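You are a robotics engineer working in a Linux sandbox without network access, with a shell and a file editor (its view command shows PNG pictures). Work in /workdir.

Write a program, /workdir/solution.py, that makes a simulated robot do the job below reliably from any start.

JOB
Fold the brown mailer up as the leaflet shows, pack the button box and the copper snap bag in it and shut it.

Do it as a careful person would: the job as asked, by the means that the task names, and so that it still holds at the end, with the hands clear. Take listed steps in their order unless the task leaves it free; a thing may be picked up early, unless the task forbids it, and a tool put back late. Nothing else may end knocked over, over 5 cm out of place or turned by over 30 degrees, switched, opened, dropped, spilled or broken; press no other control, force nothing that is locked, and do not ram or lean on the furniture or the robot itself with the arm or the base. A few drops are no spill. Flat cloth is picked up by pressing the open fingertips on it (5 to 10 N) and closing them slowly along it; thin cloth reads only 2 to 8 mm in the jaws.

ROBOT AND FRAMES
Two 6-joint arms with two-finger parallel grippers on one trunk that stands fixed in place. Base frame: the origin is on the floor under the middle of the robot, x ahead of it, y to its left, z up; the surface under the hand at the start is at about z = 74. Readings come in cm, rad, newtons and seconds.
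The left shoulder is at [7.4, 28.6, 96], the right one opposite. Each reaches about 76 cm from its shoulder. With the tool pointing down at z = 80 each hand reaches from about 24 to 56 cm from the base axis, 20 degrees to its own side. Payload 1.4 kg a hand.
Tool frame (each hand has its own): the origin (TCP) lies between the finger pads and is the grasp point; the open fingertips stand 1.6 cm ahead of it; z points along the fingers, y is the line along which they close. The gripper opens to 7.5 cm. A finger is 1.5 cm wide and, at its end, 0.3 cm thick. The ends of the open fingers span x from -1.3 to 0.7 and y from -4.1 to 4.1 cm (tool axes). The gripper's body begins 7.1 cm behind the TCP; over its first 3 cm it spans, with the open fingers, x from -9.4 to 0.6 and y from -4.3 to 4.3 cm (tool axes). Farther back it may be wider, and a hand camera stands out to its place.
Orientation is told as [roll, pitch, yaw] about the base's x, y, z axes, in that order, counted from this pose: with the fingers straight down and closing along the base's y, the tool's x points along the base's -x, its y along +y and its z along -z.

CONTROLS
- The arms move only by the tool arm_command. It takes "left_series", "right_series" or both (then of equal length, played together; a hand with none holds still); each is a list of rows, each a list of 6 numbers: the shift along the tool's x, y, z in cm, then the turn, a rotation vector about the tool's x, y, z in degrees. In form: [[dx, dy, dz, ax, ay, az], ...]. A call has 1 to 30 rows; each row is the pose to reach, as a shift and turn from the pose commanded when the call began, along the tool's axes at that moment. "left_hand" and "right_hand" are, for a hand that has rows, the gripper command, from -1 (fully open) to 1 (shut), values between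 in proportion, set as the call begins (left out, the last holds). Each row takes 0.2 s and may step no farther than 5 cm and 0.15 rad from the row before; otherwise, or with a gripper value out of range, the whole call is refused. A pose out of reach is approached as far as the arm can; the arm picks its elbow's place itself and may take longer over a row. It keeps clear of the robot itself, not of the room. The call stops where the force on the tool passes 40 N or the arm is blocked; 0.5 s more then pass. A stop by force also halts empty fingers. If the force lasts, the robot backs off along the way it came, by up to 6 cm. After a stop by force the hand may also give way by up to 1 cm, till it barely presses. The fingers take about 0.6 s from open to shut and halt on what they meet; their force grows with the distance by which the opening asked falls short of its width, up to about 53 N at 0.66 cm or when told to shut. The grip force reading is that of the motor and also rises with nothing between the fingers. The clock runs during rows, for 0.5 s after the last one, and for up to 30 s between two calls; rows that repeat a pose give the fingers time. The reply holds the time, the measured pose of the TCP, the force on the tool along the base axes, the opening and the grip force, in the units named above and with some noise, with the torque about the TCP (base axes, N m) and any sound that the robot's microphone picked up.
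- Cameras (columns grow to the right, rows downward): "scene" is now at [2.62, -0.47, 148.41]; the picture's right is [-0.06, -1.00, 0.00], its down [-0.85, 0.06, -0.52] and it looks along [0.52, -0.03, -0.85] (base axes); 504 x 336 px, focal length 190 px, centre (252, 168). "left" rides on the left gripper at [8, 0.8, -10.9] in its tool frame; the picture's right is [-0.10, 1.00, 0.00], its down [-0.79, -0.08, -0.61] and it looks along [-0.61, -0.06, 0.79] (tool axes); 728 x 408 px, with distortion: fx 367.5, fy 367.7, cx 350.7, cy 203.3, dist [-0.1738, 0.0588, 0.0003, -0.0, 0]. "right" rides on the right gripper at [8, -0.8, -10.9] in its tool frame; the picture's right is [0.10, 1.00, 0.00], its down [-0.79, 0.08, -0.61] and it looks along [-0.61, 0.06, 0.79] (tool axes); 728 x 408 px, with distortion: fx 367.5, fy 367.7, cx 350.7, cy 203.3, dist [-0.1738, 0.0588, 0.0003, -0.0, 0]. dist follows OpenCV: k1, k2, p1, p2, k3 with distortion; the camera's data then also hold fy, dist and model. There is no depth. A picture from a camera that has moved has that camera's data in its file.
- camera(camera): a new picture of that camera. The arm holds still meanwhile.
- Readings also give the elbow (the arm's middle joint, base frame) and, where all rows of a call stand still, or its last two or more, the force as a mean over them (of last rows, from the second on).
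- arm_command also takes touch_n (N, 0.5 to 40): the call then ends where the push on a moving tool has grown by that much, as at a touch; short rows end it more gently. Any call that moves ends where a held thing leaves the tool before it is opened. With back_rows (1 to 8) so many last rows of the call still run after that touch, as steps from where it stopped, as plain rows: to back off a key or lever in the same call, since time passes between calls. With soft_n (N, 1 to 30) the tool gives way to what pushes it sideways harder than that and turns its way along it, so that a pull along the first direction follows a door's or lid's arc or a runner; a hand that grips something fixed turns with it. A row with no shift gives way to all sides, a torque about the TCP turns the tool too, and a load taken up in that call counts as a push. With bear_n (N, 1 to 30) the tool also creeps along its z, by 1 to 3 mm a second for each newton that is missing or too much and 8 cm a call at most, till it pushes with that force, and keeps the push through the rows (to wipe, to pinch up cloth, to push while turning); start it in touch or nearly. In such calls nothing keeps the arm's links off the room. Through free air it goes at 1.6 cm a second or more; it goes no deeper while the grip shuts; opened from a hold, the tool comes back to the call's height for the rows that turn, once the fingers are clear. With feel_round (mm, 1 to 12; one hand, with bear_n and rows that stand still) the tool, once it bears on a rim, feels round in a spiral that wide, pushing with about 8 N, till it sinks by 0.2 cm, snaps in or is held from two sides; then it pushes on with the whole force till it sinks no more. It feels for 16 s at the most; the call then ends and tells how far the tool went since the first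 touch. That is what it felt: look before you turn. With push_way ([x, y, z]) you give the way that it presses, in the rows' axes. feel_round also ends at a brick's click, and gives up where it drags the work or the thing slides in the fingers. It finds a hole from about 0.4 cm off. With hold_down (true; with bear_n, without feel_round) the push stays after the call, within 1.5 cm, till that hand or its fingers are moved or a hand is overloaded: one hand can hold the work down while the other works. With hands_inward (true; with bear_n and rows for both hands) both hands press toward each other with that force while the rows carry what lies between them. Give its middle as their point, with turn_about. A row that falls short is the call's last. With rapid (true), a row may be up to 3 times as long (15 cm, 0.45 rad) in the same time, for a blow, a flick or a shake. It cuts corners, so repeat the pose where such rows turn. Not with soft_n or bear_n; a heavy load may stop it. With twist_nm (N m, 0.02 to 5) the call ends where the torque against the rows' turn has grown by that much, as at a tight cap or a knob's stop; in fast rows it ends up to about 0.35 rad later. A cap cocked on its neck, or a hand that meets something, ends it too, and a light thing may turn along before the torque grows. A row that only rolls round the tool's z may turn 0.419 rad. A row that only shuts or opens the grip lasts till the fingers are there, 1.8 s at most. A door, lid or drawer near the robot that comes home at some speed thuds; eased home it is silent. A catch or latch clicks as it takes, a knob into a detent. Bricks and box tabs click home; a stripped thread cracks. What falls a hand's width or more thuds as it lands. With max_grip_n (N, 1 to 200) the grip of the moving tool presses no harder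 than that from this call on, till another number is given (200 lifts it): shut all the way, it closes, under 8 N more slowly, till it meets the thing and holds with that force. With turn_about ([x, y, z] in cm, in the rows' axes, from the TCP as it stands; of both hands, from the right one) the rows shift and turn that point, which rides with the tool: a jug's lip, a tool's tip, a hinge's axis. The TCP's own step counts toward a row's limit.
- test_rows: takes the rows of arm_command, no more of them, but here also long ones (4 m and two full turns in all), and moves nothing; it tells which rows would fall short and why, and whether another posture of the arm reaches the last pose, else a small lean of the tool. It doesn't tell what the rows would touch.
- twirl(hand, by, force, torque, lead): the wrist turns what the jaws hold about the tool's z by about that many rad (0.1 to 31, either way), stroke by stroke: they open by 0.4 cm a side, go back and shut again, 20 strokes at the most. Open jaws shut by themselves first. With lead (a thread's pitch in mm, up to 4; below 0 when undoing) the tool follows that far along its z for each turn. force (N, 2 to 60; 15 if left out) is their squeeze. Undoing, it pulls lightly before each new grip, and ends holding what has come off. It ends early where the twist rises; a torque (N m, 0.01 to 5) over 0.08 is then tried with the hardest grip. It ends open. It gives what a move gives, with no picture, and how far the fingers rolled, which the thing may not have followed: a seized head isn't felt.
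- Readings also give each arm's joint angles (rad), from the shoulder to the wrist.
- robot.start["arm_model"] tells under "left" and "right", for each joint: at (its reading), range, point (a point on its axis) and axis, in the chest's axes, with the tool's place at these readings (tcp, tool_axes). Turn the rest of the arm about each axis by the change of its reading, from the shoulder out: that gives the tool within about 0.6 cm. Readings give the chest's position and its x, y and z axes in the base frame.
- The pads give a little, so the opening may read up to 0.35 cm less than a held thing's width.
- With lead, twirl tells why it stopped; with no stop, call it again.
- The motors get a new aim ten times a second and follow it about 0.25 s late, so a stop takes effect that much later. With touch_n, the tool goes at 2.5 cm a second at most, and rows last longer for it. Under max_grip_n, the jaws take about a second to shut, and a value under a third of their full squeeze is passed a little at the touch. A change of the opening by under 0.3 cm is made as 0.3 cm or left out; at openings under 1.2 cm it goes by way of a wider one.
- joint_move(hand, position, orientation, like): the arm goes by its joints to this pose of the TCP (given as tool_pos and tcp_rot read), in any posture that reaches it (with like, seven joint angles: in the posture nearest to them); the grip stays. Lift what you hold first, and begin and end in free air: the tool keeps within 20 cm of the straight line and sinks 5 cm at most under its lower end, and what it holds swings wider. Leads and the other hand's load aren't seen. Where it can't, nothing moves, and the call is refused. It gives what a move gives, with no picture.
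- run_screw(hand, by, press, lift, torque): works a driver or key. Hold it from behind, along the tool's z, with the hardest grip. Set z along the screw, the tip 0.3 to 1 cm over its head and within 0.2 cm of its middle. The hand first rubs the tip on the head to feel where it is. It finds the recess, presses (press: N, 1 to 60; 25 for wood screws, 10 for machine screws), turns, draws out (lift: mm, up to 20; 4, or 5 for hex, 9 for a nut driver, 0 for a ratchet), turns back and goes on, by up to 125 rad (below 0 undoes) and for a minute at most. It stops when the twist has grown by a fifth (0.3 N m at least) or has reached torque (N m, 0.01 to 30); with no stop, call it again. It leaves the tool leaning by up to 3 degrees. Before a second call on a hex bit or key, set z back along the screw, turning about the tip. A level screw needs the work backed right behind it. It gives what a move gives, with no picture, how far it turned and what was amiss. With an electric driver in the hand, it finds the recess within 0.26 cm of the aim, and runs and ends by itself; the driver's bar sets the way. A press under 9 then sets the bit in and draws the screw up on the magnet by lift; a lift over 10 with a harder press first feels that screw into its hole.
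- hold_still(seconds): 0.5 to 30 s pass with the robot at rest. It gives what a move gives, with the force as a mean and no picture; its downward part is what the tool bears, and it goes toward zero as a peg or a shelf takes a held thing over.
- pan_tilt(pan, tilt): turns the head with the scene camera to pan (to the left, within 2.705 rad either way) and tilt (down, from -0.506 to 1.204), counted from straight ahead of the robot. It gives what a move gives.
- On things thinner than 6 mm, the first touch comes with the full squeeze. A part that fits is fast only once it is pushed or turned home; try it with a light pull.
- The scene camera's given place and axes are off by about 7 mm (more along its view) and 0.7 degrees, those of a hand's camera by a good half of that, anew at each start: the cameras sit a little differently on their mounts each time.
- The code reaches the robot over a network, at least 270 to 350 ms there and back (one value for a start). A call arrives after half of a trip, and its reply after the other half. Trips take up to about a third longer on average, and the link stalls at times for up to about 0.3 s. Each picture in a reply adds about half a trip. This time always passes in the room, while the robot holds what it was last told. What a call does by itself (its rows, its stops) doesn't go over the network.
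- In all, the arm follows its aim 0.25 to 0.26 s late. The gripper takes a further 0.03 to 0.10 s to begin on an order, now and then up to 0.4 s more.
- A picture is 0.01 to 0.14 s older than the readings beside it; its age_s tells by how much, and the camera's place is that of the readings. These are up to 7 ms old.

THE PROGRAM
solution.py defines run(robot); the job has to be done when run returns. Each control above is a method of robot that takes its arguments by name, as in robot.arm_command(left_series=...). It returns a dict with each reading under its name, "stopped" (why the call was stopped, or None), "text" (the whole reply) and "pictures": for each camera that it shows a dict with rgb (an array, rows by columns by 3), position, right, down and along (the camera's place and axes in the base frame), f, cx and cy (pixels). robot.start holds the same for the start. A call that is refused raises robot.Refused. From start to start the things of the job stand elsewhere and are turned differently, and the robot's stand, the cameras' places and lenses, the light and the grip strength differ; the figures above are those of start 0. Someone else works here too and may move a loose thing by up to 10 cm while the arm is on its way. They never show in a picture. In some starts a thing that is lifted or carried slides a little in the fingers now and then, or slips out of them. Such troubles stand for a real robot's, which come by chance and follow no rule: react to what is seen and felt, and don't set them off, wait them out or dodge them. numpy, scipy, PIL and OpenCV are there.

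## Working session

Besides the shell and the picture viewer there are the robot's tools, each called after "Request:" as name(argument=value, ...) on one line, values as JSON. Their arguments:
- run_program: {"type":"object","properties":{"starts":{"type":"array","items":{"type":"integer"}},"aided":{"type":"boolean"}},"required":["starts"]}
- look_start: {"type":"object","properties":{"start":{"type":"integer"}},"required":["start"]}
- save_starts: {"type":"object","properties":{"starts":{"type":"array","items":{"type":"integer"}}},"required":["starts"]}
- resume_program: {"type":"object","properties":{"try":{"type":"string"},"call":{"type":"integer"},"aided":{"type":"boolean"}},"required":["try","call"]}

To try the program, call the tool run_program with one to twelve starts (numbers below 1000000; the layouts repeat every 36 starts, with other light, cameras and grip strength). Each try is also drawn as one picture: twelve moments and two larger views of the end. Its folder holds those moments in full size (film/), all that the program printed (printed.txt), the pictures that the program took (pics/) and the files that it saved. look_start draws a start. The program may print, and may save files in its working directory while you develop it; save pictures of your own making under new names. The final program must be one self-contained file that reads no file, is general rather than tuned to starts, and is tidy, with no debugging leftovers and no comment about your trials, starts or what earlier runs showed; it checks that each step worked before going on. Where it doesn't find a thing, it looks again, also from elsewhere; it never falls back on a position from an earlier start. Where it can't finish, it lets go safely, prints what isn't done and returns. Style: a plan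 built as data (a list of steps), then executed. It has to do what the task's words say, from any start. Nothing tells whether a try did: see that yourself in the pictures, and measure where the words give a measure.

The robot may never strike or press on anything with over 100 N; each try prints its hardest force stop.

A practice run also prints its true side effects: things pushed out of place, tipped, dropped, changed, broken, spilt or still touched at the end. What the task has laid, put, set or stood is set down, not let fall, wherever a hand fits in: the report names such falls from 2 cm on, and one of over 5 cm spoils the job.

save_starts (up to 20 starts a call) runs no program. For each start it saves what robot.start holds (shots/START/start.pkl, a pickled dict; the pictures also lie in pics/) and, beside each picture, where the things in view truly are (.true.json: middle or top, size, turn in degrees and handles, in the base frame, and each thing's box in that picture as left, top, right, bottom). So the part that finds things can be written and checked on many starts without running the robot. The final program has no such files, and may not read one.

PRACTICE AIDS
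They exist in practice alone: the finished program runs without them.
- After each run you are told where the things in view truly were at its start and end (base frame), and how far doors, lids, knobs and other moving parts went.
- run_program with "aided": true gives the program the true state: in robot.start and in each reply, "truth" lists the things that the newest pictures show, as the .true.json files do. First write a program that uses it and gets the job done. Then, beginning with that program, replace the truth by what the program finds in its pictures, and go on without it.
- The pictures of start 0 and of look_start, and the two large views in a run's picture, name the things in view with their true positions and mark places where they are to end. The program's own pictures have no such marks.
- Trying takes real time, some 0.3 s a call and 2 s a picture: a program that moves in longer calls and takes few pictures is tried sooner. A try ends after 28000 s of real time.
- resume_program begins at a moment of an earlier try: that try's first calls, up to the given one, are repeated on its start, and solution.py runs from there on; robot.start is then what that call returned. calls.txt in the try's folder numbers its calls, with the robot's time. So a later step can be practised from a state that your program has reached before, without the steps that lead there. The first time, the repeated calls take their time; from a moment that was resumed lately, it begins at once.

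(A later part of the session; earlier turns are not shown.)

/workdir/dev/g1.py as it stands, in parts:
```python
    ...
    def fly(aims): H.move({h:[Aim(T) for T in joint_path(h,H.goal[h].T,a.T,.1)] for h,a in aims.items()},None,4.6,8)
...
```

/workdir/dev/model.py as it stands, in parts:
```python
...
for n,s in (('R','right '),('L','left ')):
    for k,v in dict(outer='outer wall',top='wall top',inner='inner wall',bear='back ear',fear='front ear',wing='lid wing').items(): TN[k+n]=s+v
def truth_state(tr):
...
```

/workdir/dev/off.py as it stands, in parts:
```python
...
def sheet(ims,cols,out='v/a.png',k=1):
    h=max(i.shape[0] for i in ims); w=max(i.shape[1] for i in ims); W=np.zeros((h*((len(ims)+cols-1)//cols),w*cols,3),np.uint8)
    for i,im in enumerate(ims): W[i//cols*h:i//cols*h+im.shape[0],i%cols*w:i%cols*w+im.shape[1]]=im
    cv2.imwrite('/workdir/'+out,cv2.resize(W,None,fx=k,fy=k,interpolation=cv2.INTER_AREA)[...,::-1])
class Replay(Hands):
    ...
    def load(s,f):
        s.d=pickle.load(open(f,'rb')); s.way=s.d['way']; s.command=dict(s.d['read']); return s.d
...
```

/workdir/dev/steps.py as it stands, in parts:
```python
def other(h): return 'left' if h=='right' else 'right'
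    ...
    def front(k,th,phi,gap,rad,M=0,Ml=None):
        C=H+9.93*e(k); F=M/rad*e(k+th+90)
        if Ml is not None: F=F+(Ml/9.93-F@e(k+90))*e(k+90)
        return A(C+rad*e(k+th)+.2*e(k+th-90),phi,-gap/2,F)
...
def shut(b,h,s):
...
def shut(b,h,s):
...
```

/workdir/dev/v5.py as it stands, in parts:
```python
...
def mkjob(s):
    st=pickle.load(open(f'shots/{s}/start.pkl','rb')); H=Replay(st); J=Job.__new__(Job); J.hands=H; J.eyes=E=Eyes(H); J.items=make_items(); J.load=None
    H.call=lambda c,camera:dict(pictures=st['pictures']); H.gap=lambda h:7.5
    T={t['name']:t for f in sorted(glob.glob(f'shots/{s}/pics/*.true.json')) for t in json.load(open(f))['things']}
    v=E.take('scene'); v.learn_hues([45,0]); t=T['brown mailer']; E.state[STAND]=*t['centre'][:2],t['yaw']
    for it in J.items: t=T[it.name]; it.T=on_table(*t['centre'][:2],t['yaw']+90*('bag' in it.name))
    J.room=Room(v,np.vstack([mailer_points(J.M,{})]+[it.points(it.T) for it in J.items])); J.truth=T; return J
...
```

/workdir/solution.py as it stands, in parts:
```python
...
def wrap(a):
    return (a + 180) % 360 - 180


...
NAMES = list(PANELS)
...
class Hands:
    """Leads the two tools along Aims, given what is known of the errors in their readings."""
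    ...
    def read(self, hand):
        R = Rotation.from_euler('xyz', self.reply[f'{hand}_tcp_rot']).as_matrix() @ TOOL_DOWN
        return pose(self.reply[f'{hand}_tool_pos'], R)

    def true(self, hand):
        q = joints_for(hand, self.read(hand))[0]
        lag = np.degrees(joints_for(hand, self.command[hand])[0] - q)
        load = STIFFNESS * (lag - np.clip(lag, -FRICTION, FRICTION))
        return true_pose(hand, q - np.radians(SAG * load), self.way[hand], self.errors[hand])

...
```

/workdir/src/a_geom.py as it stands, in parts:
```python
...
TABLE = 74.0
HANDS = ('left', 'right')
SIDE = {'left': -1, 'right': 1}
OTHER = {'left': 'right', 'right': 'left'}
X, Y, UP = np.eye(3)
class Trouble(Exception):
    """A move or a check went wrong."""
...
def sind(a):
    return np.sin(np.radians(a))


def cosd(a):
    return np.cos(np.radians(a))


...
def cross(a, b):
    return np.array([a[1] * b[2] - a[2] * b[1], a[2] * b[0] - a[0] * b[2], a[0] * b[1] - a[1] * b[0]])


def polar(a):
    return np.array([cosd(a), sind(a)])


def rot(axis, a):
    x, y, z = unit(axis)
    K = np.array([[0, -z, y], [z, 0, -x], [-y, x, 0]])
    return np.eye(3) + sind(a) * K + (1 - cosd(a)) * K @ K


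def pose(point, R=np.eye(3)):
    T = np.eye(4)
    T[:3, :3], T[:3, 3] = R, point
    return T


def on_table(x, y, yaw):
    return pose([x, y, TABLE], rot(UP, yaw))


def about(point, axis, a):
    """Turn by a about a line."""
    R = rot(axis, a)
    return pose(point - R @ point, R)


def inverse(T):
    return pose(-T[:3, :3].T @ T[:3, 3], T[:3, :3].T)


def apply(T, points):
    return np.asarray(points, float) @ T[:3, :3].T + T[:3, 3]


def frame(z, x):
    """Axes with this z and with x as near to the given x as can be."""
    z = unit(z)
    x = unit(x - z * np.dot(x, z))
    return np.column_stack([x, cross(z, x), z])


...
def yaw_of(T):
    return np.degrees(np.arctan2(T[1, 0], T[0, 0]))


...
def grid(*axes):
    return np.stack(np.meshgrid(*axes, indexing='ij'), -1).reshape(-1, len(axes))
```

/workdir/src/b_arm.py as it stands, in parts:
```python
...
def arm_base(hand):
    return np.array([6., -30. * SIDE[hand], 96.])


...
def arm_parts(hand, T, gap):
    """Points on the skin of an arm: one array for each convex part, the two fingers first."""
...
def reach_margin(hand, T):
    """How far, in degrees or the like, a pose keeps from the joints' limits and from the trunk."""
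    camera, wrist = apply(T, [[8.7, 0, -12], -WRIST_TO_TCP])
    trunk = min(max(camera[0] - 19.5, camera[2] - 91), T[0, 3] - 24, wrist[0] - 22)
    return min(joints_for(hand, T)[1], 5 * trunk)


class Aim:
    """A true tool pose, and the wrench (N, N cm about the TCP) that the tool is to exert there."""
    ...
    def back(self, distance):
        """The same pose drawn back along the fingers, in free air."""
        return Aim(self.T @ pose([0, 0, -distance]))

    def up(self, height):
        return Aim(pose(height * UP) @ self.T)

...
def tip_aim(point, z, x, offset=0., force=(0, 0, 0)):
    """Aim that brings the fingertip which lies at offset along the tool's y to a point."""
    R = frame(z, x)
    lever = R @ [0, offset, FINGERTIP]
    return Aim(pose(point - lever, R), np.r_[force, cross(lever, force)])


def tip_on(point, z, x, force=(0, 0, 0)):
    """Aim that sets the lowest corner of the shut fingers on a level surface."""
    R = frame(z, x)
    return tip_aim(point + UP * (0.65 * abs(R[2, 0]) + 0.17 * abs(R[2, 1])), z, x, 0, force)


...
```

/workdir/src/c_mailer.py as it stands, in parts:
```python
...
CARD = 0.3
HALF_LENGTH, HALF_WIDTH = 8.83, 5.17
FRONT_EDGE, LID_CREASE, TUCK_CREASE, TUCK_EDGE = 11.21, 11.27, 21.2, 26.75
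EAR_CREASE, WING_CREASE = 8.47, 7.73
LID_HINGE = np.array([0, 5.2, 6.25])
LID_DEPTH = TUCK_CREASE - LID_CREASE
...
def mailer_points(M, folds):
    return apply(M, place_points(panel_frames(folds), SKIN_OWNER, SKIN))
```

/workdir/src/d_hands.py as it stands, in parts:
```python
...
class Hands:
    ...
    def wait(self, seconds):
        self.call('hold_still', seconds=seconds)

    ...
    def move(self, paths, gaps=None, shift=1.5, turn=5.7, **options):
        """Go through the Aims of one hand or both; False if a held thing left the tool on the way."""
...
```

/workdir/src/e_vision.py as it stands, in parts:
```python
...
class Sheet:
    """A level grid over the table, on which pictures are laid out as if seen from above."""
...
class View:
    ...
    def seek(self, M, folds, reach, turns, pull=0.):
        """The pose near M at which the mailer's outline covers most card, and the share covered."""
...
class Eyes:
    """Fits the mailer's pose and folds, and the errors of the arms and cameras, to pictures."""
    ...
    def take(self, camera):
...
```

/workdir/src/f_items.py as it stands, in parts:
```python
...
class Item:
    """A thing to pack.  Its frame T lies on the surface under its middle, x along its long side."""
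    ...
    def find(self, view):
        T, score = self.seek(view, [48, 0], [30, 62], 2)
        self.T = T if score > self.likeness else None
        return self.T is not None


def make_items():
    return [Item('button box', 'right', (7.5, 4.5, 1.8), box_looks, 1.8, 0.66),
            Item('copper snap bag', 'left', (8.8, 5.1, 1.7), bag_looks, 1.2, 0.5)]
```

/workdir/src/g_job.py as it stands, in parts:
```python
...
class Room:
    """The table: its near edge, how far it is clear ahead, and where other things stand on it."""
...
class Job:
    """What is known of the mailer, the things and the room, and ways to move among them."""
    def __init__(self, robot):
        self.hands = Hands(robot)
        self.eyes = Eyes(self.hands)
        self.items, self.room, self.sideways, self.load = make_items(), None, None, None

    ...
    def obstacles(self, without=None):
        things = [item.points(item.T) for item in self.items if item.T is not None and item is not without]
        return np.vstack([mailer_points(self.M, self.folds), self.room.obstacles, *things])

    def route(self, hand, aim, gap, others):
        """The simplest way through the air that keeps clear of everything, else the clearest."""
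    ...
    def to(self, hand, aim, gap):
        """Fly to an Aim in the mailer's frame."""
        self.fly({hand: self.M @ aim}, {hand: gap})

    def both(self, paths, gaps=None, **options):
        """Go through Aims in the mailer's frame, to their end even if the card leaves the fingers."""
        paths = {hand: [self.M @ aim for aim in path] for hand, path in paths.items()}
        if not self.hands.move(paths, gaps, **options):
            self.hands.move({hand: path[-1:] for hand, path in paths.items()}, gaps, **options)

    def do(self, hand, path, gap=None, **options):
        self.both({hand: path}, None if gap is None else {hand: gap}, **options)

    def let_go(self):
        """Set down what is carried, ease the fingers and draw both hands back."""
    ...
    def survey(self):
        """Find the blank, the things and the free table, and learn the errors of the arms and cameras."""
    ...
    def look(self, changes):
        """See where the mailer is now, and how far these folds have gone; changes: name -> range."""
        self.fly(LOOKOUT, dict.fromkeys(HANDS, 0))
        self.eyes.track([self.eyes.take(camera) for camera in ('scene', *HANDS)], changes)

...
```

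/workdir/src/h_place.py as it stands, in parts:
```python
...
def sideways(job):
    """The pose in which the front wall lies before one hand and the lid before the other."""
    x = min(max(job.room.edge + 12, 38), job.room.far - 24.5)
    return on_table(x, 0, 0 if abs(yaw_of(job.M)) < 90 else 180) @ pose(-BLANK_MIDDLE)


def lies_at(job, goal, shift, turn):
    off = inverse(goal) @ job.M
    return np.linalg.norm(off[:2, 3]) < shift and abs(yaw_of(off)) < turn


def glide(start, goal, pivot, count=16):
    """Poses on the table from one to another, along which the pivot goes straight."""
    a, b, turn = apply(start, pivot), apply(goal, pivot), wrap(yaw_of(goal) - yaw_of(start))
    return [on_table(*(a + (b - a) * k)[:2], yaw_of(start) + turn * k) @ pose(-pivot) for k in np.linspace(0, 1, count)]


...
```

```bash
cd /workdir; cat > src/i_walls.py <<'E'


# ------------------------------------------------------------------------------- folding the walls

def across(d, x, pitch=0):
    """Maker of Aims for work on a flap that points along d, with the tool's x along the crease.

    A fingertip (at offset from the tool's middle, outwards) comes to r along d, height w and `along`
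    the crease; the tool leans outwards by lean and pushes with force (along d, upwards, along x).
    """
    outwards = np.sign(cross(UP, x) @ d)

    def aim(r, w, lean, offset=0., along=0., force=(0, 0, 0)):
        z = -d * sind(lean) - UP * cosd(lean)
        return tip_aim(d * r + UP * w + x * along, z * cosd(pitch) - x * sind(pitch), x * cosd(pitch) + z * sind(pitch),
                       outwards * offset, np.column_stack([d, UP, x])[:, :len(force)] @ force)
    return aim


def end_flap(job, way):
    """The hand and the Aim maker for the lid's end (way 1) or the front's (-1) of a sideways blank."""
    sense = np.sign(job.M[0, 0])
    return 'left' if sense * way > 0 else 'right', across(way * Y, -sense * X)


def lift_flap(job, name):
    """Pin the card behind a crease with one finger and lever the flap's edge up with the other."""
    way, hinge, edge, along = {'tuck': (1, TUCK_CREASE, TUCK_EDGE, 2.5), 'front': (-1, HALF_WIDTH, FRONT_EDGE, 4)}[name]
    hand, at = end_flap(job, way)
    start = max(job.folds[name], 0)
    flat, pressing = start < 6, (0, -15)
    tip = lambda k: hinge * X[:2] + (edge - hinge) * polar(k)
    r = np.clip(tip(start)[0] - 6.85, hinge - 2, hinge - 0.35)
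    span, lean = tip(start)[0] - r, 2.3 * flat
    slope = lambda k: np.degrees(np.arctan2(tip(k)[1], tip(k)[0] - r))

    def straddle(gap):
        inner, outer = at(r, 0.3, lean, gap / 2, along, pressing), at(r + gap, 0, lean, -gap / 2, along, (0, -3 * flat))
        return Aim(inner.T, inner.wrench + outer.wrench)

    def lever(k):
        gap = np.linalg.norm(tip(k) - [r, 0]) * cosd(slope(start)) - 0.35
        return at(r, 0.3, lean - slope(k) + slope(start), gap / 2, along, pressing)

    top = 45 if flat else 58
    job.to(hand, at(r, 3 + tip(start)[1], lean, span / 2 + 0.325, along), span + 0.65)
    job.do(hand, [at(r, 0.3, lean, span / 2 + 0.325, along), straddle(span + 0.65)], shift=1)
    job.do(hand, [straddle(span - 0.2)] * 2, 4.8, max_grip_n=15)
    job.do(hand, [lever(k) for k in np.linspace(start, top, int((top - start) / 8) + 2)[1:]] + [lever(top)] * 5, turn=8.4)
    lean += slope(start) - slope(top)
    job.do(hand, [at(r, 0.3, lean, 3.75, along)], 7.5, max_grip_n=200)
    job.do(hand, [at(r, 3, lean, 3.75, along), at(r, 7, -5, 3.75, along)], shift=2.5)


def swing(at, radii, angles, moment, lean=55, along=0.):
    """Aims that push the front or back wall round its crease with this moment (N cm)."""
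    return [at(*[HALF_WIDTH, 0.15] + r * polar(k) + 0.25 * polar(k - 90), lean, 0, along, moment / r * polar(k + 90))
            for r, k in np.broadcast(radii, angles)]


def raise_front_and_back(job):
    """Fold the front and back walls far over, so that they spring back to upright."""
    (one, front), (two, back) = end_flap(job, -1), end_flap(job, 1)
    folds, over = job.folds, [105, 120, 135]
    front_down = lambda force: front(*[HALF_WIDTH, 0.15] + 4.6 * polar(143), 62, 0, 2.3, force)
    back_down = lambda force: back(*[HALF_WIDTH, 0.15] + 5.1 * polar(143), 62, 0, 0, force)
    r, lean = (2.5, 55) if folds['back'] < 25 else (1.5, 5)
    job.to(two, back(r + 6 * sind(lean), 0.3 + 8 * cosd(lean), lean), 0)
    job.do(two, [back(r, 1.3, lean), back(r, 0.44, lean), back(r, 0.44, lean, force=(0, -12))], shift=1.2)
    job.to(one, front(14, 7, 55, 0, 2.3), 0)
    job.do(one, [front(12.5, 0.6, 55, 0, 2.3), front(9.9, 0.6, 55, 0, 2.3)], shift=1.2)
    job.do(one, swing(front, 4.8, range(15, 91, 15), 13, along=2.3) + swing(front, 4.8, over, 15, along=2.3))
    job.do(one, [front(*[HALF_WIDTH, 0.15] + 4.6 * polar(138), 62, 0, 2.3, (-6, -12))])
    if folds['back'] < 25:
        job.do(two, [back(r, 0.5, lean), back(5, 4, 55), back(29, 7, 55), back(28, 0.6, 55), back(24.4, 0.6, 55)], shift=2.5)
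        job.do(two, swing(back, [19.2, 19, 18.7, 18.4], [12, 24, 36, 48], 12)
               + swing(back, [18.2, 18, 17.7, 17.4, 17.2], [62, 76, 88, 100, 110], 14))
        job.hands.wait(4)
        job.do(two, swing(back, [17.5, 18, 19, 21, 22], [100, 85, 70, 58, 45], 0) + [back(22, 5, 58)], shift=3)
    else:
        job.do(two, [back(r, 0.5, lean), back(r, 9, lean)], shift=2.5)
        job.to(two, back(22, 5, 58), 0)
    job.do(two, swing(back, 5.3, [25], 0, 58) + swing(back, 5.3, range(40, 101, 15), 14)
           + swing(back, 5.3, [112, 125, 138], 16) + [back_down((-7, -14))])
    job.hands.wait(8)
    job.both({one: [front_down((-9, -20))], two: [back_down((-9, -20))]})
    job.hands.wait(8)
    job.both({one: [front_down((-2, -3))], two: [back_down((-2, -3))]})
    returning = [137, 120, 105, 90, 75]
    job.both({one: swing(front, 4.8, returning, 0, along=2.3) + [front(14, 9, 55)],
              two: swing(back, 5.3, returning, 0) + [back(14, 9, 55)]})


def from_side(hand, lean):
    """The tool's z and x for a hand that leans to its own side of the facing box, camera outwards."""
    return np.array([-SIDE[hand] * sind(lean), 0, -cosd(lean)]), SIDE[hand] * X


def grip_panel(job, hand, aim, push, opening, approach):
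    """Take a standing panel between the fingers and push it down."""
    job.to(hand, aim.back(approach), opening)
    job.do(hand, [aim], shift=2)
    job.do(hand, [aim] * 3, 0, max_grip_n=200)
    job.do(hand, [push])


def release_panel(job, hand, aim):
    job.do(hand, [aim])
    job.do(hand, [aim] * 2, 2.4)
    job.do(hand, [aim.back(9)], shift=2.5)


def on_front_wall(hand, push=0., fold=90.):
    return tip_aim([4 * SIDE[hand], -HALF_WIDTH - 4.8 * cosd(fold), 4.5], *from_side(hand, 45), 0, -push * UP)


def hold_front_wall(job, hand):
    job.to(hand, on_front_wall(hand, 0, job.folds['front']).back(7), 2.6)
    job.do(hand, [on_front_wall(hand, 0, job.folds['front']), on_front_wall(hand)])
    job.do(hand, [on_front_wall(hand)] * 3, 0, max_grip_n=200)
    job.do(hand, [on_front_wall(hand, 10)])


def fold_ears(job, hand):
    """Swing both ears of one side far in, while the other hand holds the box."""
    side = across(SIDE[hand] * X, -Y, 22)
    hold_front_wall(job, OTHER[hand])
    for wall, way in (('front', 1), ('back', -1)):
        crease = [EAR_CREASE, HALF_WIDTH + 2.4 * cosd((job.folds['back'] if way < 0 else 90) - 6)]

        def at(k, moment=0., radius=3.7, w=2.4):
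            r, v = crease + radius * polar(-k) + (0.3 + 0.65 * abs(cosd(k))) * polar(90 - k)
            return side(r, w, 50, 0, way * v, moment / radius * np.array([-sind(k), 0, -way * cosd(k)]))

        if job.folds[f'{hand} {wall} ear'] < EAR_IN:
            job.to(hand, at(-18, 0, 6.5, 7), 0)
            job.do(hand, [at(-18, 0, 6), at(-18)], shift=2)
            job.do(hand, [at(k, 4) for k in np.linspace(0, 147, 10)])
            job.hands.wait(5)
            job.do(hand, [at(k) for k in np.linspace(147, 75, 5)] + [side(15, 5, 50, 0, way * 2)], shift=2)
    release_panel(job, OTHER[hand], on_front_wall(OTHER[hand]))


def crease_side(job, hand):
    """Tip the box to get a finger under a side wall, stand the wall up and bend its inner part level."""
    side, holder, hinge = across(SIDE[hand] * X, -Y, 22), OTHER[hand], np.array([HALF_LENGTH, 0.15])
    tipped = about(SIDE[holder] * HALF_LENGTH * X, SIDE[holder] * Y, 5) @ on_front_wall(holder)

    def at(wall, inner, moment=8., radius=2.6):
        arm = radius * polar(wall + inner)
        point = 6.1 * polar(wall) + 0.67 * polar(wall + 0.8 * inner) + arm + 0.45 * polar(wall + inner - 90)
        lever = point if wall < 90 else arm
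        return side(*hinge + point, 55, 0, 1, moment * lever[::-1] * [-1, 1] / (lever @ lever))

    hold_front_wall(job, holder)
    job.to(hand, side(25, 7, 55, 0, 1), 0)
    job.do(holder, [tipped])
    job.do(hand, [side(23.5, 0.8, 55, 0, 1), side(20.3, 0.8, 55, 0, 1)], shift=1.2)
    job.do(holder, [on_front_wall(holder, 10)])
    job.do(hand, [at(wall, 15, 8, np.interp(wall, [24, 72], [4.5, 2.6])) for wall in range(0, 86, 12)]
           + [at(91, inner) for inner in (15, 35, 55, 75, 92)])
    job.hands.wait(3)
    job.do(hand, [at(90, 80, 0), at(75, 70, 0), at(60, 60, 0), at(45, 40, 0), side(21, 12, 55, 0, 1)], shift=2.5)
    release_panel(job, holder, on_front_wall(holder))


def roll_side(job, hand):
    """Stand a side wall up with one finger and pinch its inner part down with the other until it clicks."""
    side, start = across(SIDE[hand] * X, -Y, 31), job.folds[f'{hand} outer']

    def behind(wall, lean, radius=4.8, push=0., back=0.):
        point = [HALF_LENGTH, 0.15] + radius * polar(wall) + 0.2 * polar(wall - 90) + back * polar(90 - lean)
        return side(*point, lean, -2.5, 0.8, push * polar(wall + 90))

    def astride(lean, gap, depth):
        return side(*[9, 6.3] - depth * polar(90 - lean), lean, -gap / 2, 0.8)

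    hold_front_wall(job, OTHER[hand])
    job.to(hand, behind(start - 8, 126 - start, back=6), 5)
    job.do(hand, [behind(start - 8, 126 - start)] + [behind(wall, 118 - wall, push=2) for wall in np.linspace(start, 91, 5)])
    job.do(hand, [behind(91, 0, 4.6, 1), astride(-16, 5, 1.8)])
    for gap, depth in ((3.8, 2.6), (2.8, 3)):
        job.do(hand, [astride(-16, gap, depth)] * 2, gap)
    job.do(hand, [astride(-16, 1.9, 3)] * 4, 0, max_grip_n=25)
    for lean in (0, -20):
        job.do(hand, [astride(lean, 1 - 3 * sind(lean), 3)])
    job.do(hand, [astride(-8, 1.5, 3)] * 2, 3, max_grip_n=200)
    job.do(hand, [astride(-8, 1.5, -5)], shift=2.5)
    release_panel(job, OTHER[hand], on_front_wall(OTHER[hand]))
E
cat > src/j_pack.py <<'E'


# ------------------------------------------------------------------------------------------ packing

PACKING_PITCH = 31      # the gripper's body then keeps off the open lid, and its camera off the front wall


def busy_ground(job):
    """Points on the table that the mailer is yet to sweep over, or that the hands come down on."""
    goal, upright = sideways(job), {'front': 90, 'back': 90}
    points = [mailer_points(M, job.folds)[::7] for M in glide(job.M, goal, BLANK_MIDDLE)]
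    points += [mailer_points(M, upright)[::7] for M in glide(goal, FACING, 0 * UP)]
    points += [apply(goal, grid(range(-7, 8), range(-22, 37), [0])), apply(FACING, grid(range(-32, 33), range(-6, 3), [0]))]
    return cKDTree(np.vstack(points)[:, :2])


def grasp_at(T, heading, pitch):
    """Aim for the jaws round a thing that lies at T; heading counts from its long side."""
    R = rot(UP, heading) @ rot(Y, -pitch)
    return T @ tip_on(0.15 * UP, R @ -UP, R @ -X)


def grasp_room(job, item, aim):
    """How well a grasp can be reached, and how clear of the table and the room it keeps; good above 0."""
    margin = min(reach_margin(item.hand, aim.back(d).T) for d in (0, 7)) - 4
    if margin < 0:
        return margin
    body = np.vstack(arm_parts(item.hand, aim.T, 7.5)[2:])
    near = job.room.obstacles[np.abs(job.room.obstacles - aim.T[:3, 3]).max(1) < 30]
    return min(margin / 4, body[:, 2].min() - TABLE - 1, cKDTree(body).query(near)[0].min(initial=9) - 1.5)


def packing_grasp(job, item, T):
    """The better of the two grasps by which a thing can go straight into the box, and its room."""
    return max((grasp_room(job, item, grasp_at(T, heading, PACKING_PITCH)), heading, PACKING_PITCH) for heading in (0, 180))


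def any_grasp(job, item):
    options = itertools.product((0, 180), (0, -10, 10, -20, 20), (PACKING_PITCH, 15, 0, 40, 45))
    return max((min(grasp_room(job, item, grasp_at(item.T, end + skew, pitch)), 1.5) - abs(skew) / 20
                - abs(pitch - PACKING_PITCH) / 100, end + skew, pitch) for end, skew, pitch in options)


def lies_ready(job, item):
    return item.T is not None and packing_grasp(job, item, item.T)[0] > 0


def lies_clear(job, item):
    return lies_ready(job, item) and busy_ground(job).query(item.points(item.T)[:, :2])[0].min() > 1.5


def pick_up(job, item, choose):
    """Look from just above, take the thing across its width and lift it a little; gives the grasp."""
    hand, hands = item.hand, job.hands
    for _ in range(4):
        room, heading, pitch = choose()
        if room < -3:
            raise Trouble(f'the {item.name} is out of reach')
        job.fly({hand: grasp_at(item.T, heading, pitch).back(7)}, {hand: 7.5})
        T, score = item.seek(job.eyes.take(hand), item.T[:3, 3], 5, 6)
        expected, item.T = item.T, T
        if score < item.likeness - 0.1:
            job.find(item)
        elif np.linalg.norm((T - expected)[:3, 3]) < 1.5 and abs(sind(yaw_of(T) - yaw_of(expected))) < 0.25:
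            break
    else:
        raise Trouble(f'the {item.name} was not made out from near')
    _, heading, pitch = choose()
    grasp = grasp_at(item.T, heading, pitch)
    hands.move({hand: [grasp.back(4), grasp]}, shift=1.2)
    hands.move({hand: [grasp] * 6}, {hand: 0}, max_grip_n=18)
    if not -1.3 < hands.gap(hand) - item.size[1] < 0.7:
        raise Trouble(f'the {item.name} is not in the jaws')
    item.in_hand = inverse(grasp.T) @ item.T @ pose(0 * UP, rot(UP, heading - 180 * round(heading / 180)))
    job.load = item
    return grasp


def carry(job, item, path, **options):
    """Move a held thing through Aims in the base frame."""
    if not job.hands.move({item.hand: path}, **options) or job.hands.gap(item.hand) < item.size[1] - 1.5:
        job.load, item.T = None, None
        raise Trouble(f'the {item.name} slipped out')


def set_down(job, item, aim, spare):
    hand, hands = item.hand, job.hands
    carry(job, item, [Aim(aim.T, np.r_[-UP, 0, 0, 0])], shift=0.8)
    job.load, item.T = None, aim.T @ item.in_hand
    hands.move({hand: [aim] * 3}, {hand: min(7.5, hands.gap(hand) + spare)}, max_grip_n=200)


def move_aside(job, item):
    """Put a thing on the nearest free spot, pointing at the arm so that it is easy to take again."""
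    if item.T is None:
        return job.find(item)
    busy, base = busy_ground(job), arm_base(item.hand)
    spots = grid(range(26, 62, 2), -SIDE[item.hand] * np.arange(14, 52, 2), [TABLE])

    def worth(spot):
        T = on_table(*spot[:2], yaw_of(frame(UP, spot - base)))
        points = item.points(T)
        clear = min(busy.query(points[:, :2])[0].min() - 3, job.room.margin(points).min() - 4, 0)
        return 30 * (clear + min(0, packing_grasp(job, item, T)[0] - 1)) - np.linalg.norm(spot - item.T[:3, 3]), yaw_of(T)

    spot = max(spots, key=worth)
    grasp = pick_up(job, item, lambda: any_grasp(job, item))
    place = grasp_at(on_table(*spot[:2], worth(spot)[1]), 0, np.degrees(np.arccos(-grasp.T[2, 2])))
    carry(job, item, [grasp.up(1.2), place.up(1.2)], shift=2)
    set_down(job, item, place, 3)
    job.hands.move({item.hand: [place.back(7)]}, shift=2)


def pack(job, item):
    """Lower a thing along the back wall onto its own half of the bottom."""
    hand, s = item.hand, SIDE[item.hand]
    middle = np.array([3.05 * s, min(1, 5.2 - item.size[0] / 2), CARD + 0.3])

    def inside_box(height, back=0., raised=0.):
        tilt = rot(Y, 10 * s) @ rot(X, raised) @ rot(UP, 90)
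        return job.M @ grasp_at(pose(middle + [0.1 * s * height, -back, height], tilt), 0, PACKING_PITCH)

    grasp = pick_up(job, item, lambda: packing_grasp(job, item, item.T))
    carry(job, item, [grasp.up(2.5)])
    above = inside_box(8, 2, 6)
    carry(job, item, job.route(hand, above, item.size[1], job.obstacles(item)), shift=3, turn=6)
    carry(job, item, [inside_box(6.5, 0.5, 6), inside_box(4, 0, 4), inside_box(1)], shift=1)
    set_down(job, item, inside_box(0), 1.1)
    job.hands.move({hand: [inside_box(3), inside_box(7, 1.5, 6), inside_box(10, 3, 6)]}, shift=1.2)
    item.T = None
    job.fly({hand: LOOKOUT[hand]})
    item.packed = item.seek(job.eyes.take('scene'), job.M[:3, 3], (3, 6), 3, CARD)[1] > item.likeness - 0.25
E
cat > src/k_lid.py <<'E'


# --------------------------------------------------------------------------------- shutting the lid

def pushing(hand, lean, pitch):
    """The tool's z and x for a hand that leans to its own side and points ahead, camera to the robot."""
    z = from_side(hand, lean)[0]
    return z * cosd(pitch) + Y * sind(pitch), z * sind(pitch) - Y * cosd(pitch)


def upwards(k):
    """Direction that leans from the vertical towards the front wall by k."""
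    return np.array([0, -sind(k), cosd(k)])


def on_lid(hand, push=0.):
    return tip_aim([6.3 * SIDE[hand], 5.25, 10], *from_side(hand, 70), 0, -push * UP)


def push_wing(job, hand):
    s = SIDE[hand]

    def at(k, moment=0., radius=4.1, w=11.8):
        along, normal = np.array([s * cosd(k), -sind(k), 0]), np.array([-s * sind(k), -cosd(k), 0])
        point = [s * WING_CREASE, 5.25, w] + radius * along - (0.3 + 0.6 * abs(cosd(k))) * normal
        return tip_aim(point, *pushing(hand, 72, np.interp(k, [0, 150], [8, 42])), 0, moment / radius * normal)

    job.to(hand, at(-20, 0, 8, 15), 0)
    job.do(hand, [at(-20, 0, 7), at(-20)], shift=2)
    job.do(hand, [at(k, 7) for k in np.linspace(0, 158, 12)])
    job.hands.wait(5)
    job.do(hand, [at(k) for k in np.linspace(143, 80, 6)] + [at(40, 0, 8)], shift=2.5)


def push_tuck(job, hand):
    def at(k, moment=0., radius=4.3, u=3., higher=0.):
        point = LID_HINGE + [SIDE[hand] * u, 0, LID_DEPTH + higher] + radius * upwards(k)
        return tip_aim(point - (0.45 + 0.3 * abs(cosd(k))) * upwards(k + 90),
                       *pushing(hand, 62, np.interp(k, [0, 130], [8, 44])), 0, moment / radius * upwards(k + 90))

    job.to(hand, at(-10, u=12, higher=6), 0)
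    job.do(hand, [at(-10, higher=4), at(-10)], shift=2)
    job.do(hand, [at(k, 13.5) for k in np.linspace(10, 103, 8)])
    job.hands.wait(5)
    job.do(hand, [at(80, 6), at(60), at(45), at(45, u=12, higher=3)], shift=2.5)


def fold_right_wing_and_tuck(job):
    """The left hand holds the lid while the right one folds."""
    grip_panel(job, 'left', on_lid('left'), on_lid('left', 5), 3, 10)
    if job.folds['right wing'] < WING_IN:
        push_wing(job, 'right')
    if job.folds['tuck'] < TUCK_BENT:
        push_tuck(job, 'right')
    release_panel(job, 'left', on_lid('left'))


def fold_left_wing(job):
    """The right hand holds the tuck flap while the left one folds."""
    crease = LID_HINGE + LID_DEPTH * UP
    aim = about(LID_HINGE, X, job.folds['lid']) @ about(crease, X, job.folds['tuck']) @ tip_aim(
        crease + [4.3, 0, 2.9], *from_side('right', 60))
    upright = about(LID_HINGE, X, -job.folds['lid']) @ aim
    push = Aim(upright.T, np.r_[-3 * UP, cross(crease + 4.3 * X - upright.T[:3, 3], -3 * UP)])
    grip_panel(job, 'right', aim, push, 3.5, 9)
    push_wing(job, 'left')
    release_panel(job, 'right', upright)


def shut_lid(job):
    """Ride the lid down with the fingers astride its end, the front one keeping the tuck flap bent."""
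    hand, hinge = 'right', LID_HINGE + 2 * X

    def finger(point, lean, offset, force):
        z = -upwards(lean) * cosd(28) - X * sind(28)
        return tip_aim(point, z, X, offset * np.sign(frame(z, X)[1, 1]), force)

    def on_tuck(lid, tuck, lean, gap, force=(0, 0, 0), radius=3.7):
        point = hinge + LID_DEPTH * upwards(lid) + radius * upwards(lid + tuck) + 0.2 * upwards(lid + tuck - 90)
        return finger(point, lean, -gap / 2, force)

    def on_top(lid, lean, force=0., off=0.2):
        point = hinge + (LID_DEPTH - 2.8) * upwards(lid) + off * upwards(lid - 90)
        return finger(point, lean, 1.95, force * upwards(lid + 90))

    def riding(lid):
        weight = 15.5 / (LID_DEPTH * sind(lid) + 3.6 * sind(lid + 112))
        return on_tuck(lid, 112, np.interp(lid, [8, 30, 70], [-3, 2, 34]), 3.9, (0, 0.3, -weight), 3.6)

    start = on_tuck(job.folds['lid'], max(job.folds['tuck'], 60), 10, 4.6)
    job.to(hand, pose([0, 0.5, 4]) @ Aim(start.T), 4.6)
    job.do(hand, [start], shift=2)
    job.do(hand, [on_tuck(6, tuck, np.interp(tuck, [60, 110], [10, 0]), 4.6,
                          np.interp(tuck, [60, 100], [0.55, 3.65]) * upwards(tuck + 96)) for tuck in range(70, 111, 10)])
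    bending = 3.9 * upwards(210)
    job.do(hand, [on_tuck(8, 112, -3, 3.9, bending + (1.31 - bending @ upwards(98)) * upwards(98), 3.6)] * 2, 3.9)
    job.do(hand, [riding(lid) for lid in (15, 22, 30, 38, 46, 55, 62, 66, 70)])
    job.do(hand, [on_top(72, 15, 2), on_top(74, 5, 2), on_top(80, 5, 3), on_top(85, 5, 3), on_top(90, 5, 8)])
    job.hands.wait(8)
    job.do(hand, [on_top(90, 5, 0, 6)], shift=2)


def press_lid(job):
    at = lambda w, force=0.: tip_on(np.array([0, -3, 6.4 + w]), *from_side('right', 20), -force * UP)
    job.to('right', at(5), 0)
    job.do('right', [at(0.5), at(0, 10)])
    job.hands.wait(4)
    job.do('right', [at(0), at(5)])
E
cat > src/l_plan.py <<'E'


# ----------------------------------------------------------------------------------------- the plan

LIFTED, UPRIGHT, EAR_IN, SIDE_BENT, WING_IN, TUCK_BENT = 13, 80, 70, 30, 78, 45
TRIES = 4

Step = namedtuple('Step', 'what act done changes')


def make_plan(job):
    """Stages of steps.  In a stage the first step not done is taken, until the last one is done."""
    def past(least, *names):
        return lambda: all(job.folds[name] > least for name in names)

    def either(*tests):
        return lambda: any(test() for test in tests)

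    def step(what, act, done, changes=None, *arguments):
        return Step(what, lambda: act(job, *arguments), done, changes)

    def for_item(what, act, done, item):
        return step(what.format(item.name), act, lambda: done(job, item), None, item)

    def side_folds(hand, least):
        return {f'{hand} outer': (0, 95), f'{hand} top': (0, 100), f'{hand} inner': (0, 100)}

    facing = step('turn the box to face the robot', turn_box, lambda: lies_at(job, FACING, 3, 8), {}, FACING)
    plan = [[*(for_item('move the {} out of the way', move_aside, lies_clear, item) for item in job.items),
             step('lay the blank sideways', lay_sideways, lambda: lies_at(job, sideways(job), 3.5, 12), {})],
            [step('lay the blank sideways', lay_sideways, lambda: lies_at(job, sideways(job), 4.5, 15), {}),
             step('lift the tuck flap', lift_flap, either(past(LIFTED, 'tuck'), past(25, 'back')), {'tuck': (0, 45)}, 'tuck'),
             step('lift the front wall', lift_flap, past(LIFTED, 'front'), {'front': (0, 45)}, 'front'),
             step('fold the front and back walls up', raise_front_and_back, past(UPRIGHT, 'front', 'back'),
                  {'front': (0, 110), 'back': (0, 110), 'lid': (-5, 30), 'tuck': (0, 60)})]]
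    for hand in HANDS:
        ears = f'{hand} front ear', f'{hand} back ear'
        plan.append([facing, step(f'fold the {hand} ears in', fold_ears, past(EAR_IN, *ears), dict.fromkeys(ears, (0, 120)), hand)])
    for hand in HANDS[::-1]:
        wall = f'{hand} outer', f'{hand} top', f'{hand} inner'
        plan.append([facing, step(f'fold the {hand} wall up', crease_side, past(SIDE_BENT, wall[0]), dict.fromkeys(wall, (0, 100)), hand),
                     step(f'roll the {hand} wall in', roll_side, past(80, *wall), dict.fromkeys(wall, (0, 100)), hand)])
    for item in job.items:
        plan.append([facing, for_item('lay the {} ready', move_aside, lies_ready, item),
                     for_item('pack the {}', pack, lambda job, item: item.packed, item)._replace(changes={})])
    lid = {'lid': (-5, 95), 'tuck': (0, 100)}
    plan.append([facing,
                 step('fold the right wing and the tuck flap', fold_right_wing_and_tuck,
                      lambda: past(WING_IN, 'right wing')() and past(TUCK_BENT, 'tuck')(), {**lid, 'right wing': (0, 120)}),
                 step('fold the left wing', fold_left_wing, past(WING_IN, 'left wing'), {**lid, 'left wing': (0, 120)}),
                 step('shut the lid', shut_lid, past(75, 'lid'), lid)])
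    plan.append([step('press the lid home', press_lid, past(88, 'lid'), lid)])
    return plan


def take_step(job, step):
    print(step.what)
    try:
        step.act()
    except Trouble as trouble:
        print(f'  {trouble}')
        job.let_go()
    if step.changes is not None:
        job.look(step.changes)


def run_stage(job, stage):
    tries = dict.fromkeys((step.what for step in stage), 0)
    while not stage[-1].done():
        step = next(step for step in stage if not step.done())
        tries[step.what] += 1
        if tries[step.what] > TRIES:
            raise Trouble(f'could not {step.what}')
        take_step(job, step)


def run(robot):
    job = Job(robot)
    plan = make_plan(job)
    try:
        job.survey()
        while plan:
            run_stage(job, plan[0])
            plan.pop(0)
    except Trouble as trouble:
        print(f'Stopped: {trouble}.  Not done: {"; ".join(stage[-1].what for stage in plan)}.')
        job.let_go()
    else:
        print('The mailer is folded, packed and shut.')
E
```

```text
(no output)
```

```bash
cd /workdir; python3 - <<'E'
p='/workdir/src/i_walls.py'; s=open(p).read()
s=s.replace("else (1.5, 5)\n    job.to(two, back(r + 6 * sind(lean), 0.3 + 8 * cosd(lean), lean), 0)","else (1, 0)\n    job.to(two, back(r + 3.7 * sind(lean), 6.5, lean), 0)")
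open(p,'w').write(s)
p='/workdir/src/k_lid.py'; s=open(p).read()
s=s.replace("    job.do('right', [at(0), at(5)])\n","    job.do('right', [at(0), at(5)])\n    job.pressed = True\n")
open(p,'w').write(s)
p='/workdir/src/g_job.py'; s=open(p).read()
s=s.replace("self.items, self.room, self.sideways, self.load = make_items(), None, None, None","self.items, self.room, self.load, self.pressed = make_items(), None, None, False")
open(p,'w').write(s)
p='/workdir/src/l_plan.py'; s=open(p).read()
s=s.replace("past(88, 'lid'), lid)])","lambda: job.pressed and job.folds['lid'] > 85, lid)])")
s=s.replace('''    def side_folds(hand, least):
        return {f'{hand} outer': (0, 95), f'{hand} top': (0, 100), f'{hand} inner': (0, 100)}

''','')
open(p,'w').write(s)
E
mkdir -p dev/states
cat > src/z_dev.py <<'E'


# ================================================================================== development hook
import pickle, time, os, traceback
USE_TRUTH = 'always'
D = dict(truth={}, G=np.eye(4), n=0, calls=0, old={}, stage=0, job=None, tag='survey')
TN = {'front': 'front wall', 'back': 'back wall', 'lid': 'lid', 'tuck': 'tuck flap'}
for _h in HANDS:
    for _k, _v in {'outer': 'outer wall', 'top': 'wall top', 'inner': 'inner wall', 'back ear': 'back ear', 'front ear': 'front ear', 'wing': 'lid wing'}.items():
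        TN[f'{_h} {_k}'] = f'{_h} {_v}'
SHORT = {k: ''.join(w[0].upper() if w in HANDS else w[:2] for w in k.split()) for k in TN}
f1 = lambda v: ','.join(f'{x:.1f}' for x in np.ravel(v))
def log(*a):
    with open('log.txt', 'a') as f: print(*a, file=f)
def true_state():
    T = D['truth']
    if 'brown mailer' not in T: return None, None
    t = T['brown mailer']
    return D['G'] @ on_table(*t['centre'][:2], t['yaw']), {k: T['brown mailer ' + v]['now'] for k, v in TN.items() if 'brown mailer ' + v in T}
def true_item(item):
    t = D['truth'].get(item.name)
    return t and D['G'] @ pose(t['centre'], rot(UP, t['yaw'] + 90 * ('bag' in item.name)))
_call = Hands.call
def call(self, control, **a):
    r = _call(self, control, **a); D['calls'] += 1; D['last'] = r
    for t in r.get('truth') or []: D['truth'][t['name']] = t
    M, F = true_state()
    if control != 'camera':
        s = ''
        if M is not None:
            now = {SHORT[k]: round(v) for k, v in F.items()}; now['M'] = f1([*M[:2, 3], round(yaw_of(M))])
            for it in D['job'].items:
                T = true_item(it)
                if T is not None: now[it.name.split()[-1]] = f1([*T[:3, 3], round(yaw_of(T))])
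            s = ' '.join(f'{k}={v}' for k, v in now.items() if v != D['old'].get(k, 0)); D['old'] = now
        tips = ' '.join(f"{h[0]}{len(a[h + '_series'])} {f1(apply(inverse(D['job'].M) @ self.true(h), [0, 0, 1.6]))} g{self.gap(h):.1f}" for h in HANDS if h + '_series' in a)
        log(D['calls'], f"{self.reply['t']:.0f}", tips or control, '|', s, r.get('stopped') or '', *re.findall(r'short by [\d.]+ cm|click|thud', r['text']))
    return r
Hands.call = call
_take = Eyes.take
def take(self, camera):
    view = _take(self, camera); H = self.hands; D['n'] += 1
    pickle.dump(dict(pic=D['last']['pictures'][camera], cam=camera, tag=D['tag'], way=dict(H.way), read={h: H.read(h) for h in HANDS}, gap={h: H.gap(h) for h in HANDS},
                     truth=dict(D['truth']), G=D['G'], state=self.state.copy(), spread=self.spread.copy(), hues=dict(self.hues), mounts=self.mounts, changes=D.get('changes'),
                     items={i.name: i.T for i in D['job'].items}), open(f"p{D['n']:03d}_{camera}.pkl", 'wb'))
    return view
Eyes.take = take
_track = getattr(Eyes, 'track', None)
def track(self, views, changes):
    M, F = true_state()
    if USE_TRUTH != 'always': _track(self, views, changes)
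    if M is None: return
    est = dict(zip(NAMES[1:], self.state[FOLDS])); off = inverse(M) @ on_table(*self.state[STAND])
    wrong = {SHORT[k]: round(est[k] - v) for k, v in F.items() if abs(est[k] - v) > 4}
    D['seen'] = f"off {f1([*off[:2, 3], yaw_of(off)])} {wrong or ''}"
    if USE_TRUTH == 'always':
        D['seen'] = f"moved {f1(-np.array([*off[:2, 3], yaw_of(off)]))}"
        self.state[STAND] = *M[:2, 3], yaw_of(M); self.state[FOLDS] = [F.get(k, est[k]) for k in NAMES[1:]]
Eyes.track = track
_look = Job.look
def look(self, changes):
    D['changes'] = changes; _look(self, changes); D['changes'] = None
Job.look = look
_seek = Item.seek
def seek(self, view, *a):
    T, score = _seek(self, view, *a); true = true_item(self)
    if T is not None: log('   seek', self.name, view.camera, f'{score:.2f}', f1(T[:2, 3]), round(yaw_of(T)), '' if true is None else f'off {f1((T - true)[:2, 3])} {wrap(yaw_of(T) - yaw_of(true)):.0f}')
    return T, score
Item.seek = seek
key = lambda r: f"/workdir/dev/states/{r['t']:.2f}_{f1(r['left_tool_pos'])}_{f1(r['right_tool_pos'])}.pkl"
def save(job):
    job.hands.wait(0.5); H, E = job.hands, job.eyes; plain = lambda o: {k: v for k, v in vars(o).items() if k not in ('robot', 'reply', 'goal', 'hands', 'sheet', 'looks')}
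    try: pickle.dump(dict(H=plain(H), goal={h: vars(a) for h, a in H.goal.items()}, E=plain(E), room=plain(job.room), items=[plain(i) for i in job.items], pressed=job.pressed,
                     D={k: D[k] for k in ('truth', 'G', 'calls', 'stage', 'n')}), open(key(H.reply), 'wb'))
    except OSError as e: log(e)
_init = Job.__init__
def init(self, robot):
    D['job'] = self
    if robot.start['t'] > 0: robot.start['pictures'] = {h: dict(position=[0, 0, 0], along=[0, 0, 1], right=[1, 0, 0]) for h in HANDS}
    _init(self, robot)
Job.__init__ = init
_survey = Job.survey
def survey(job):
    start = job.hands.robot.start
    if start['t'] > 0:
        S = pickle.load(open(key(start), 'rb')); vars(job.hands).update(S['H']); vars(job.eyes).update(S['E']); D.update(S['D']); D['skip'] = D['stage']; D['stage'] = 0
        job.hands.goal = {h: Aim(**a) for h, a in S['goal'].items()}; job.pressed = S['pressed']
        job.room = Room.__new__(Room); vars(job.room).update(S['room']); job.room.sheet = Sheet([50, 0], np.array([35, 75]), 1)
        for i, s in zip(job.items, S['items']): vars(i).update(s)
        return
    _survey(job); M, F = true_state()
    if M is not None: D['G'] = job.M @ inverse(M)
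    save(job); print(f"[{D['calls']}] edge {job.room.edge:.0f} far {job.room.far:.0f} M {f1(job.eyes.state[STAND])} G {f1([*(job.M - M)[:2, 3], yaw_of(D['G'])]) if M is not None else ''}")
Job.survey = survey
_run_stage = run_stage
def run_stage(job, stage):
    if D['stage'] >= STOP_STAGE: raise SystemExit
    if D['stage'] >= D.get('skip', 0): _run_stage(job, stage)
    D['stage'] += 1
_take_step = take_step
def take_step(job, step):
    log('#', step.what); D['tag'] = step.what; D['seen'] = ''; t0 = time.process_time()
    import io
    out = io.StringIO()
    try:
        with contextlib.redirect_stdout(out): _take_step(job, step)
    finally:
        F = true_state()[1] or job.folds; trouble = ' '.join(out.getvalue().split('\n')[1:]).strip()
        line = f"{step.what.replace('the ', '')[:22]}: {' '.join(f'{F.get(k, -99):.0f}' for k in step.changes or {})} {D['seen']} {trouble}"
    save(job); line = f"[{D['calls']}] {line}"; log('>', line, f'cpu {time.process_time() - t0:.1f}'); D.setdefault('lines', []).append(line)
    with open('steps.txt', 'a') as f: print(line, file=f)
_run = run
def run(robot):
    try: _run(robot)
    except SystemExit: pass
    except Exception: print(traceback.format_exc()[-900:])
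    print('last:', *D.get('lines', [''])[-1:], f"t={D['job'].hands.reply['t']:.0f}")
STOP_STAGE = 99
E
cat > mk.sh <<'E'
#!/bin/sh
# mk.sh [lines to append]: development build
cd /workdir; cat src/[a-z]_*.py > solution.py; for l in "$@"; do echo "$l" >> solution.py; done; python3 -m pyflakes solution.py 2>/dev/null | grep -v redefinition | head; python3 -c "exec(open('solution.py').read())"
E
chmod +x mk.sh; ./mk.sh "STOP_STAGE = 2"
cat > dev/v7.py <<'E'
__name__='x'; exec(open('/workdir/dev/v5.py').read())
def opened(J):
    r=J.room; x,y,_=r.sheet.points.T.reshape(3,*r.sheet.shape); r.far=min(r.far,r.edge+43)
for s in map(int,sys.argv[1:] or range(36)):
    J=mkjob(s); opened(J); out=f'{s:2d}'
    for it in J.items:
        d=busy_ground(J).query(it.points(it.T)[:,:2])[0].min()
        out+=f' | pack {packing_grasp(J,it,it.T)[0]:5.1f} busy {d:4.1f} any '+'%.1f %d %d'%any_grasp(J,it)
    print(out)
E
python3 dev/v7.py
```

```text
 0 | pack   4.6 busy  3.4 any 1.5 0 31 | pack   4.6 busy  0.0 any 1.5 0 31
 1 | pack   2.2 busy  0.1 any 1.5 180 31 | pack -18.4 busy  1.0 any 1.2 0 0
 2 | pack  -4.7 busy  0.1 any 1.3 180 15 | pack   4.6 busy  2.2 any 1.5 180 31
 3 | pack   4.6 busy  0.0 any 1.5 180 31 | pack  -3.9 busy  0.2 any 1.3 180 15
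 4 | pack -23.3 busy  0.1 any 1.1 180 0 | pack   3.4 busy  1.4 any 1.5 180 31
 5 | pack   4.6 busy  0.3 any 1.5 180 31 | pack   0.7 busy  0.1 any 0.7 0 40
 6 | pack   0.2 busy  5.0 any 1.0 180 45 | pack   4.6 busy  0.1 any 1.5 180 31
 7 | pack   4.6 busy  0.1 any 1.5 0 31 | pack   4.6 busy  1.9 any 1.5 180 31
 8 | pack   4.6 busy  0.0 any 1.5 180 31 | pack   4.6 busy  0.1 any 1.5 0 31
 9 | pack   4.6 busy  1.1 any 1.5 0 31 | pack   4.6 busy  0.2 any 1.5 180 31
10 | pack   4.6 busy  2.6 any 1.5 0 31 | pack   2.1 busy  0.1 any 1.5 180 31
11 | pack   4.6 busy  0.1 any 1.5 180 31 | pack -20.7 busy  1.2 any 1.2 180 0
12 | pack   4.6 busy  3.7 any 1.5 0 31 | pack   0.8 busy  0.1 any 1.3 180 15
13 | pack -20.7 busy  2.9 any 1.2 0 0 | pack   4.6 busy  0.1 any 1.5 180 31
14 | pack   2.1 busy  0.4 any 1.5 0 31 | pack   4.6 busy  0.4 any 1.5 0 31
15 | pack  -0.2 busy  0.5 any -0.1 180 40 | pack   4.6 busy  8.7 any 1.5 180 31
16 | pack   4.6 busy 13.5 any 1.5 0 31 | pack   4.6 busy  0.0 any 1.5 0 31
17 | pack   3.5 busy  0.1 any 1.5 180 31 | pack   4.6 busy  0.2 any 1.5 0 31
18 | pack   4.6 busy  0.1 any 1.5 180 31 | pack -20.7 busy  6.5 any 1.2 0 0
19 | pack   4.6 busy  0.0 any 1.5 0 31 | pack   0.3 busy 18.0 any 0.3 180 31
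20 | pack   4.6 busy  0.1 any 1.5 0 31 | pack   4.6 busy  6.5 any 1.5 0 31
21 | pack   4.6 busy  0.1 any 1.5 180 31 | pack   4.6 busy  0.9 any 1.5 180 31
22 | pack  -8.8 busy  1.5 any 0.9 -10 40 | pack   2.1 busy  0.1 any 1.5 180 31
23 | pack   2.4 busy  0.1 any 1.5 180 31 | pack   4.6 busy  0.0 any 1.5 180 31
24 | pack   1.9 busy  5.6 any 1.5 180 31 | pack -27.3 busy  2.6 any 1.0 0 45
25 | pack   4.6 busy  0.1 any 1.5 180 31 | pack   4.6 busy  4.5 any 1.5 180 31
26 | pack   4.3 busy 10.7 any 1.5 180 31 | pack   4.6 busy  0.0 any 1.5 180 31
27 | pack   4.4 busy  8.1 any 1.5 0 31 | pack   4.6 busy  0.1 any 1.5 0 31
28 | pack  -0.4 busy 10.3 any -0.2 180 40 | pack   4.6 busy  0.2 any 1.5 180 31
29 | pack   4.6 busy  3.3 any 1.5 180 31 | pack   4.6 busy  0.2 any 1.5 0 31
30 | pack   4.6 busy  0.0 any 1.5 180 31 | pack   4.6 busy  3.3 any 1.5 0 31
31 | pack  -0.9 busy  1.5 any 0.4 180 15 | pack   4.6 busy  3.2 any 1.5 180 31
32 | pack   4.6 busy  0.1 any 1.5 0 31 | pack   4.6 busy  3.5 any 1.5 180 31
33 | pack   1.9 busy  0.4 any 1.5 180 31 | pack   4.6 busy  1.5 any 1.5 0 31
34 | pack   4.3 busy  1.6 any 1.5 0 31 | pack  -2.2 busy  7.8 any 1.4 180 40
35 | pack  -0.2 busy  7.2 any -0.2 0 31 | pack   4.6 busy  0.1 any 1.5 180 31
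```

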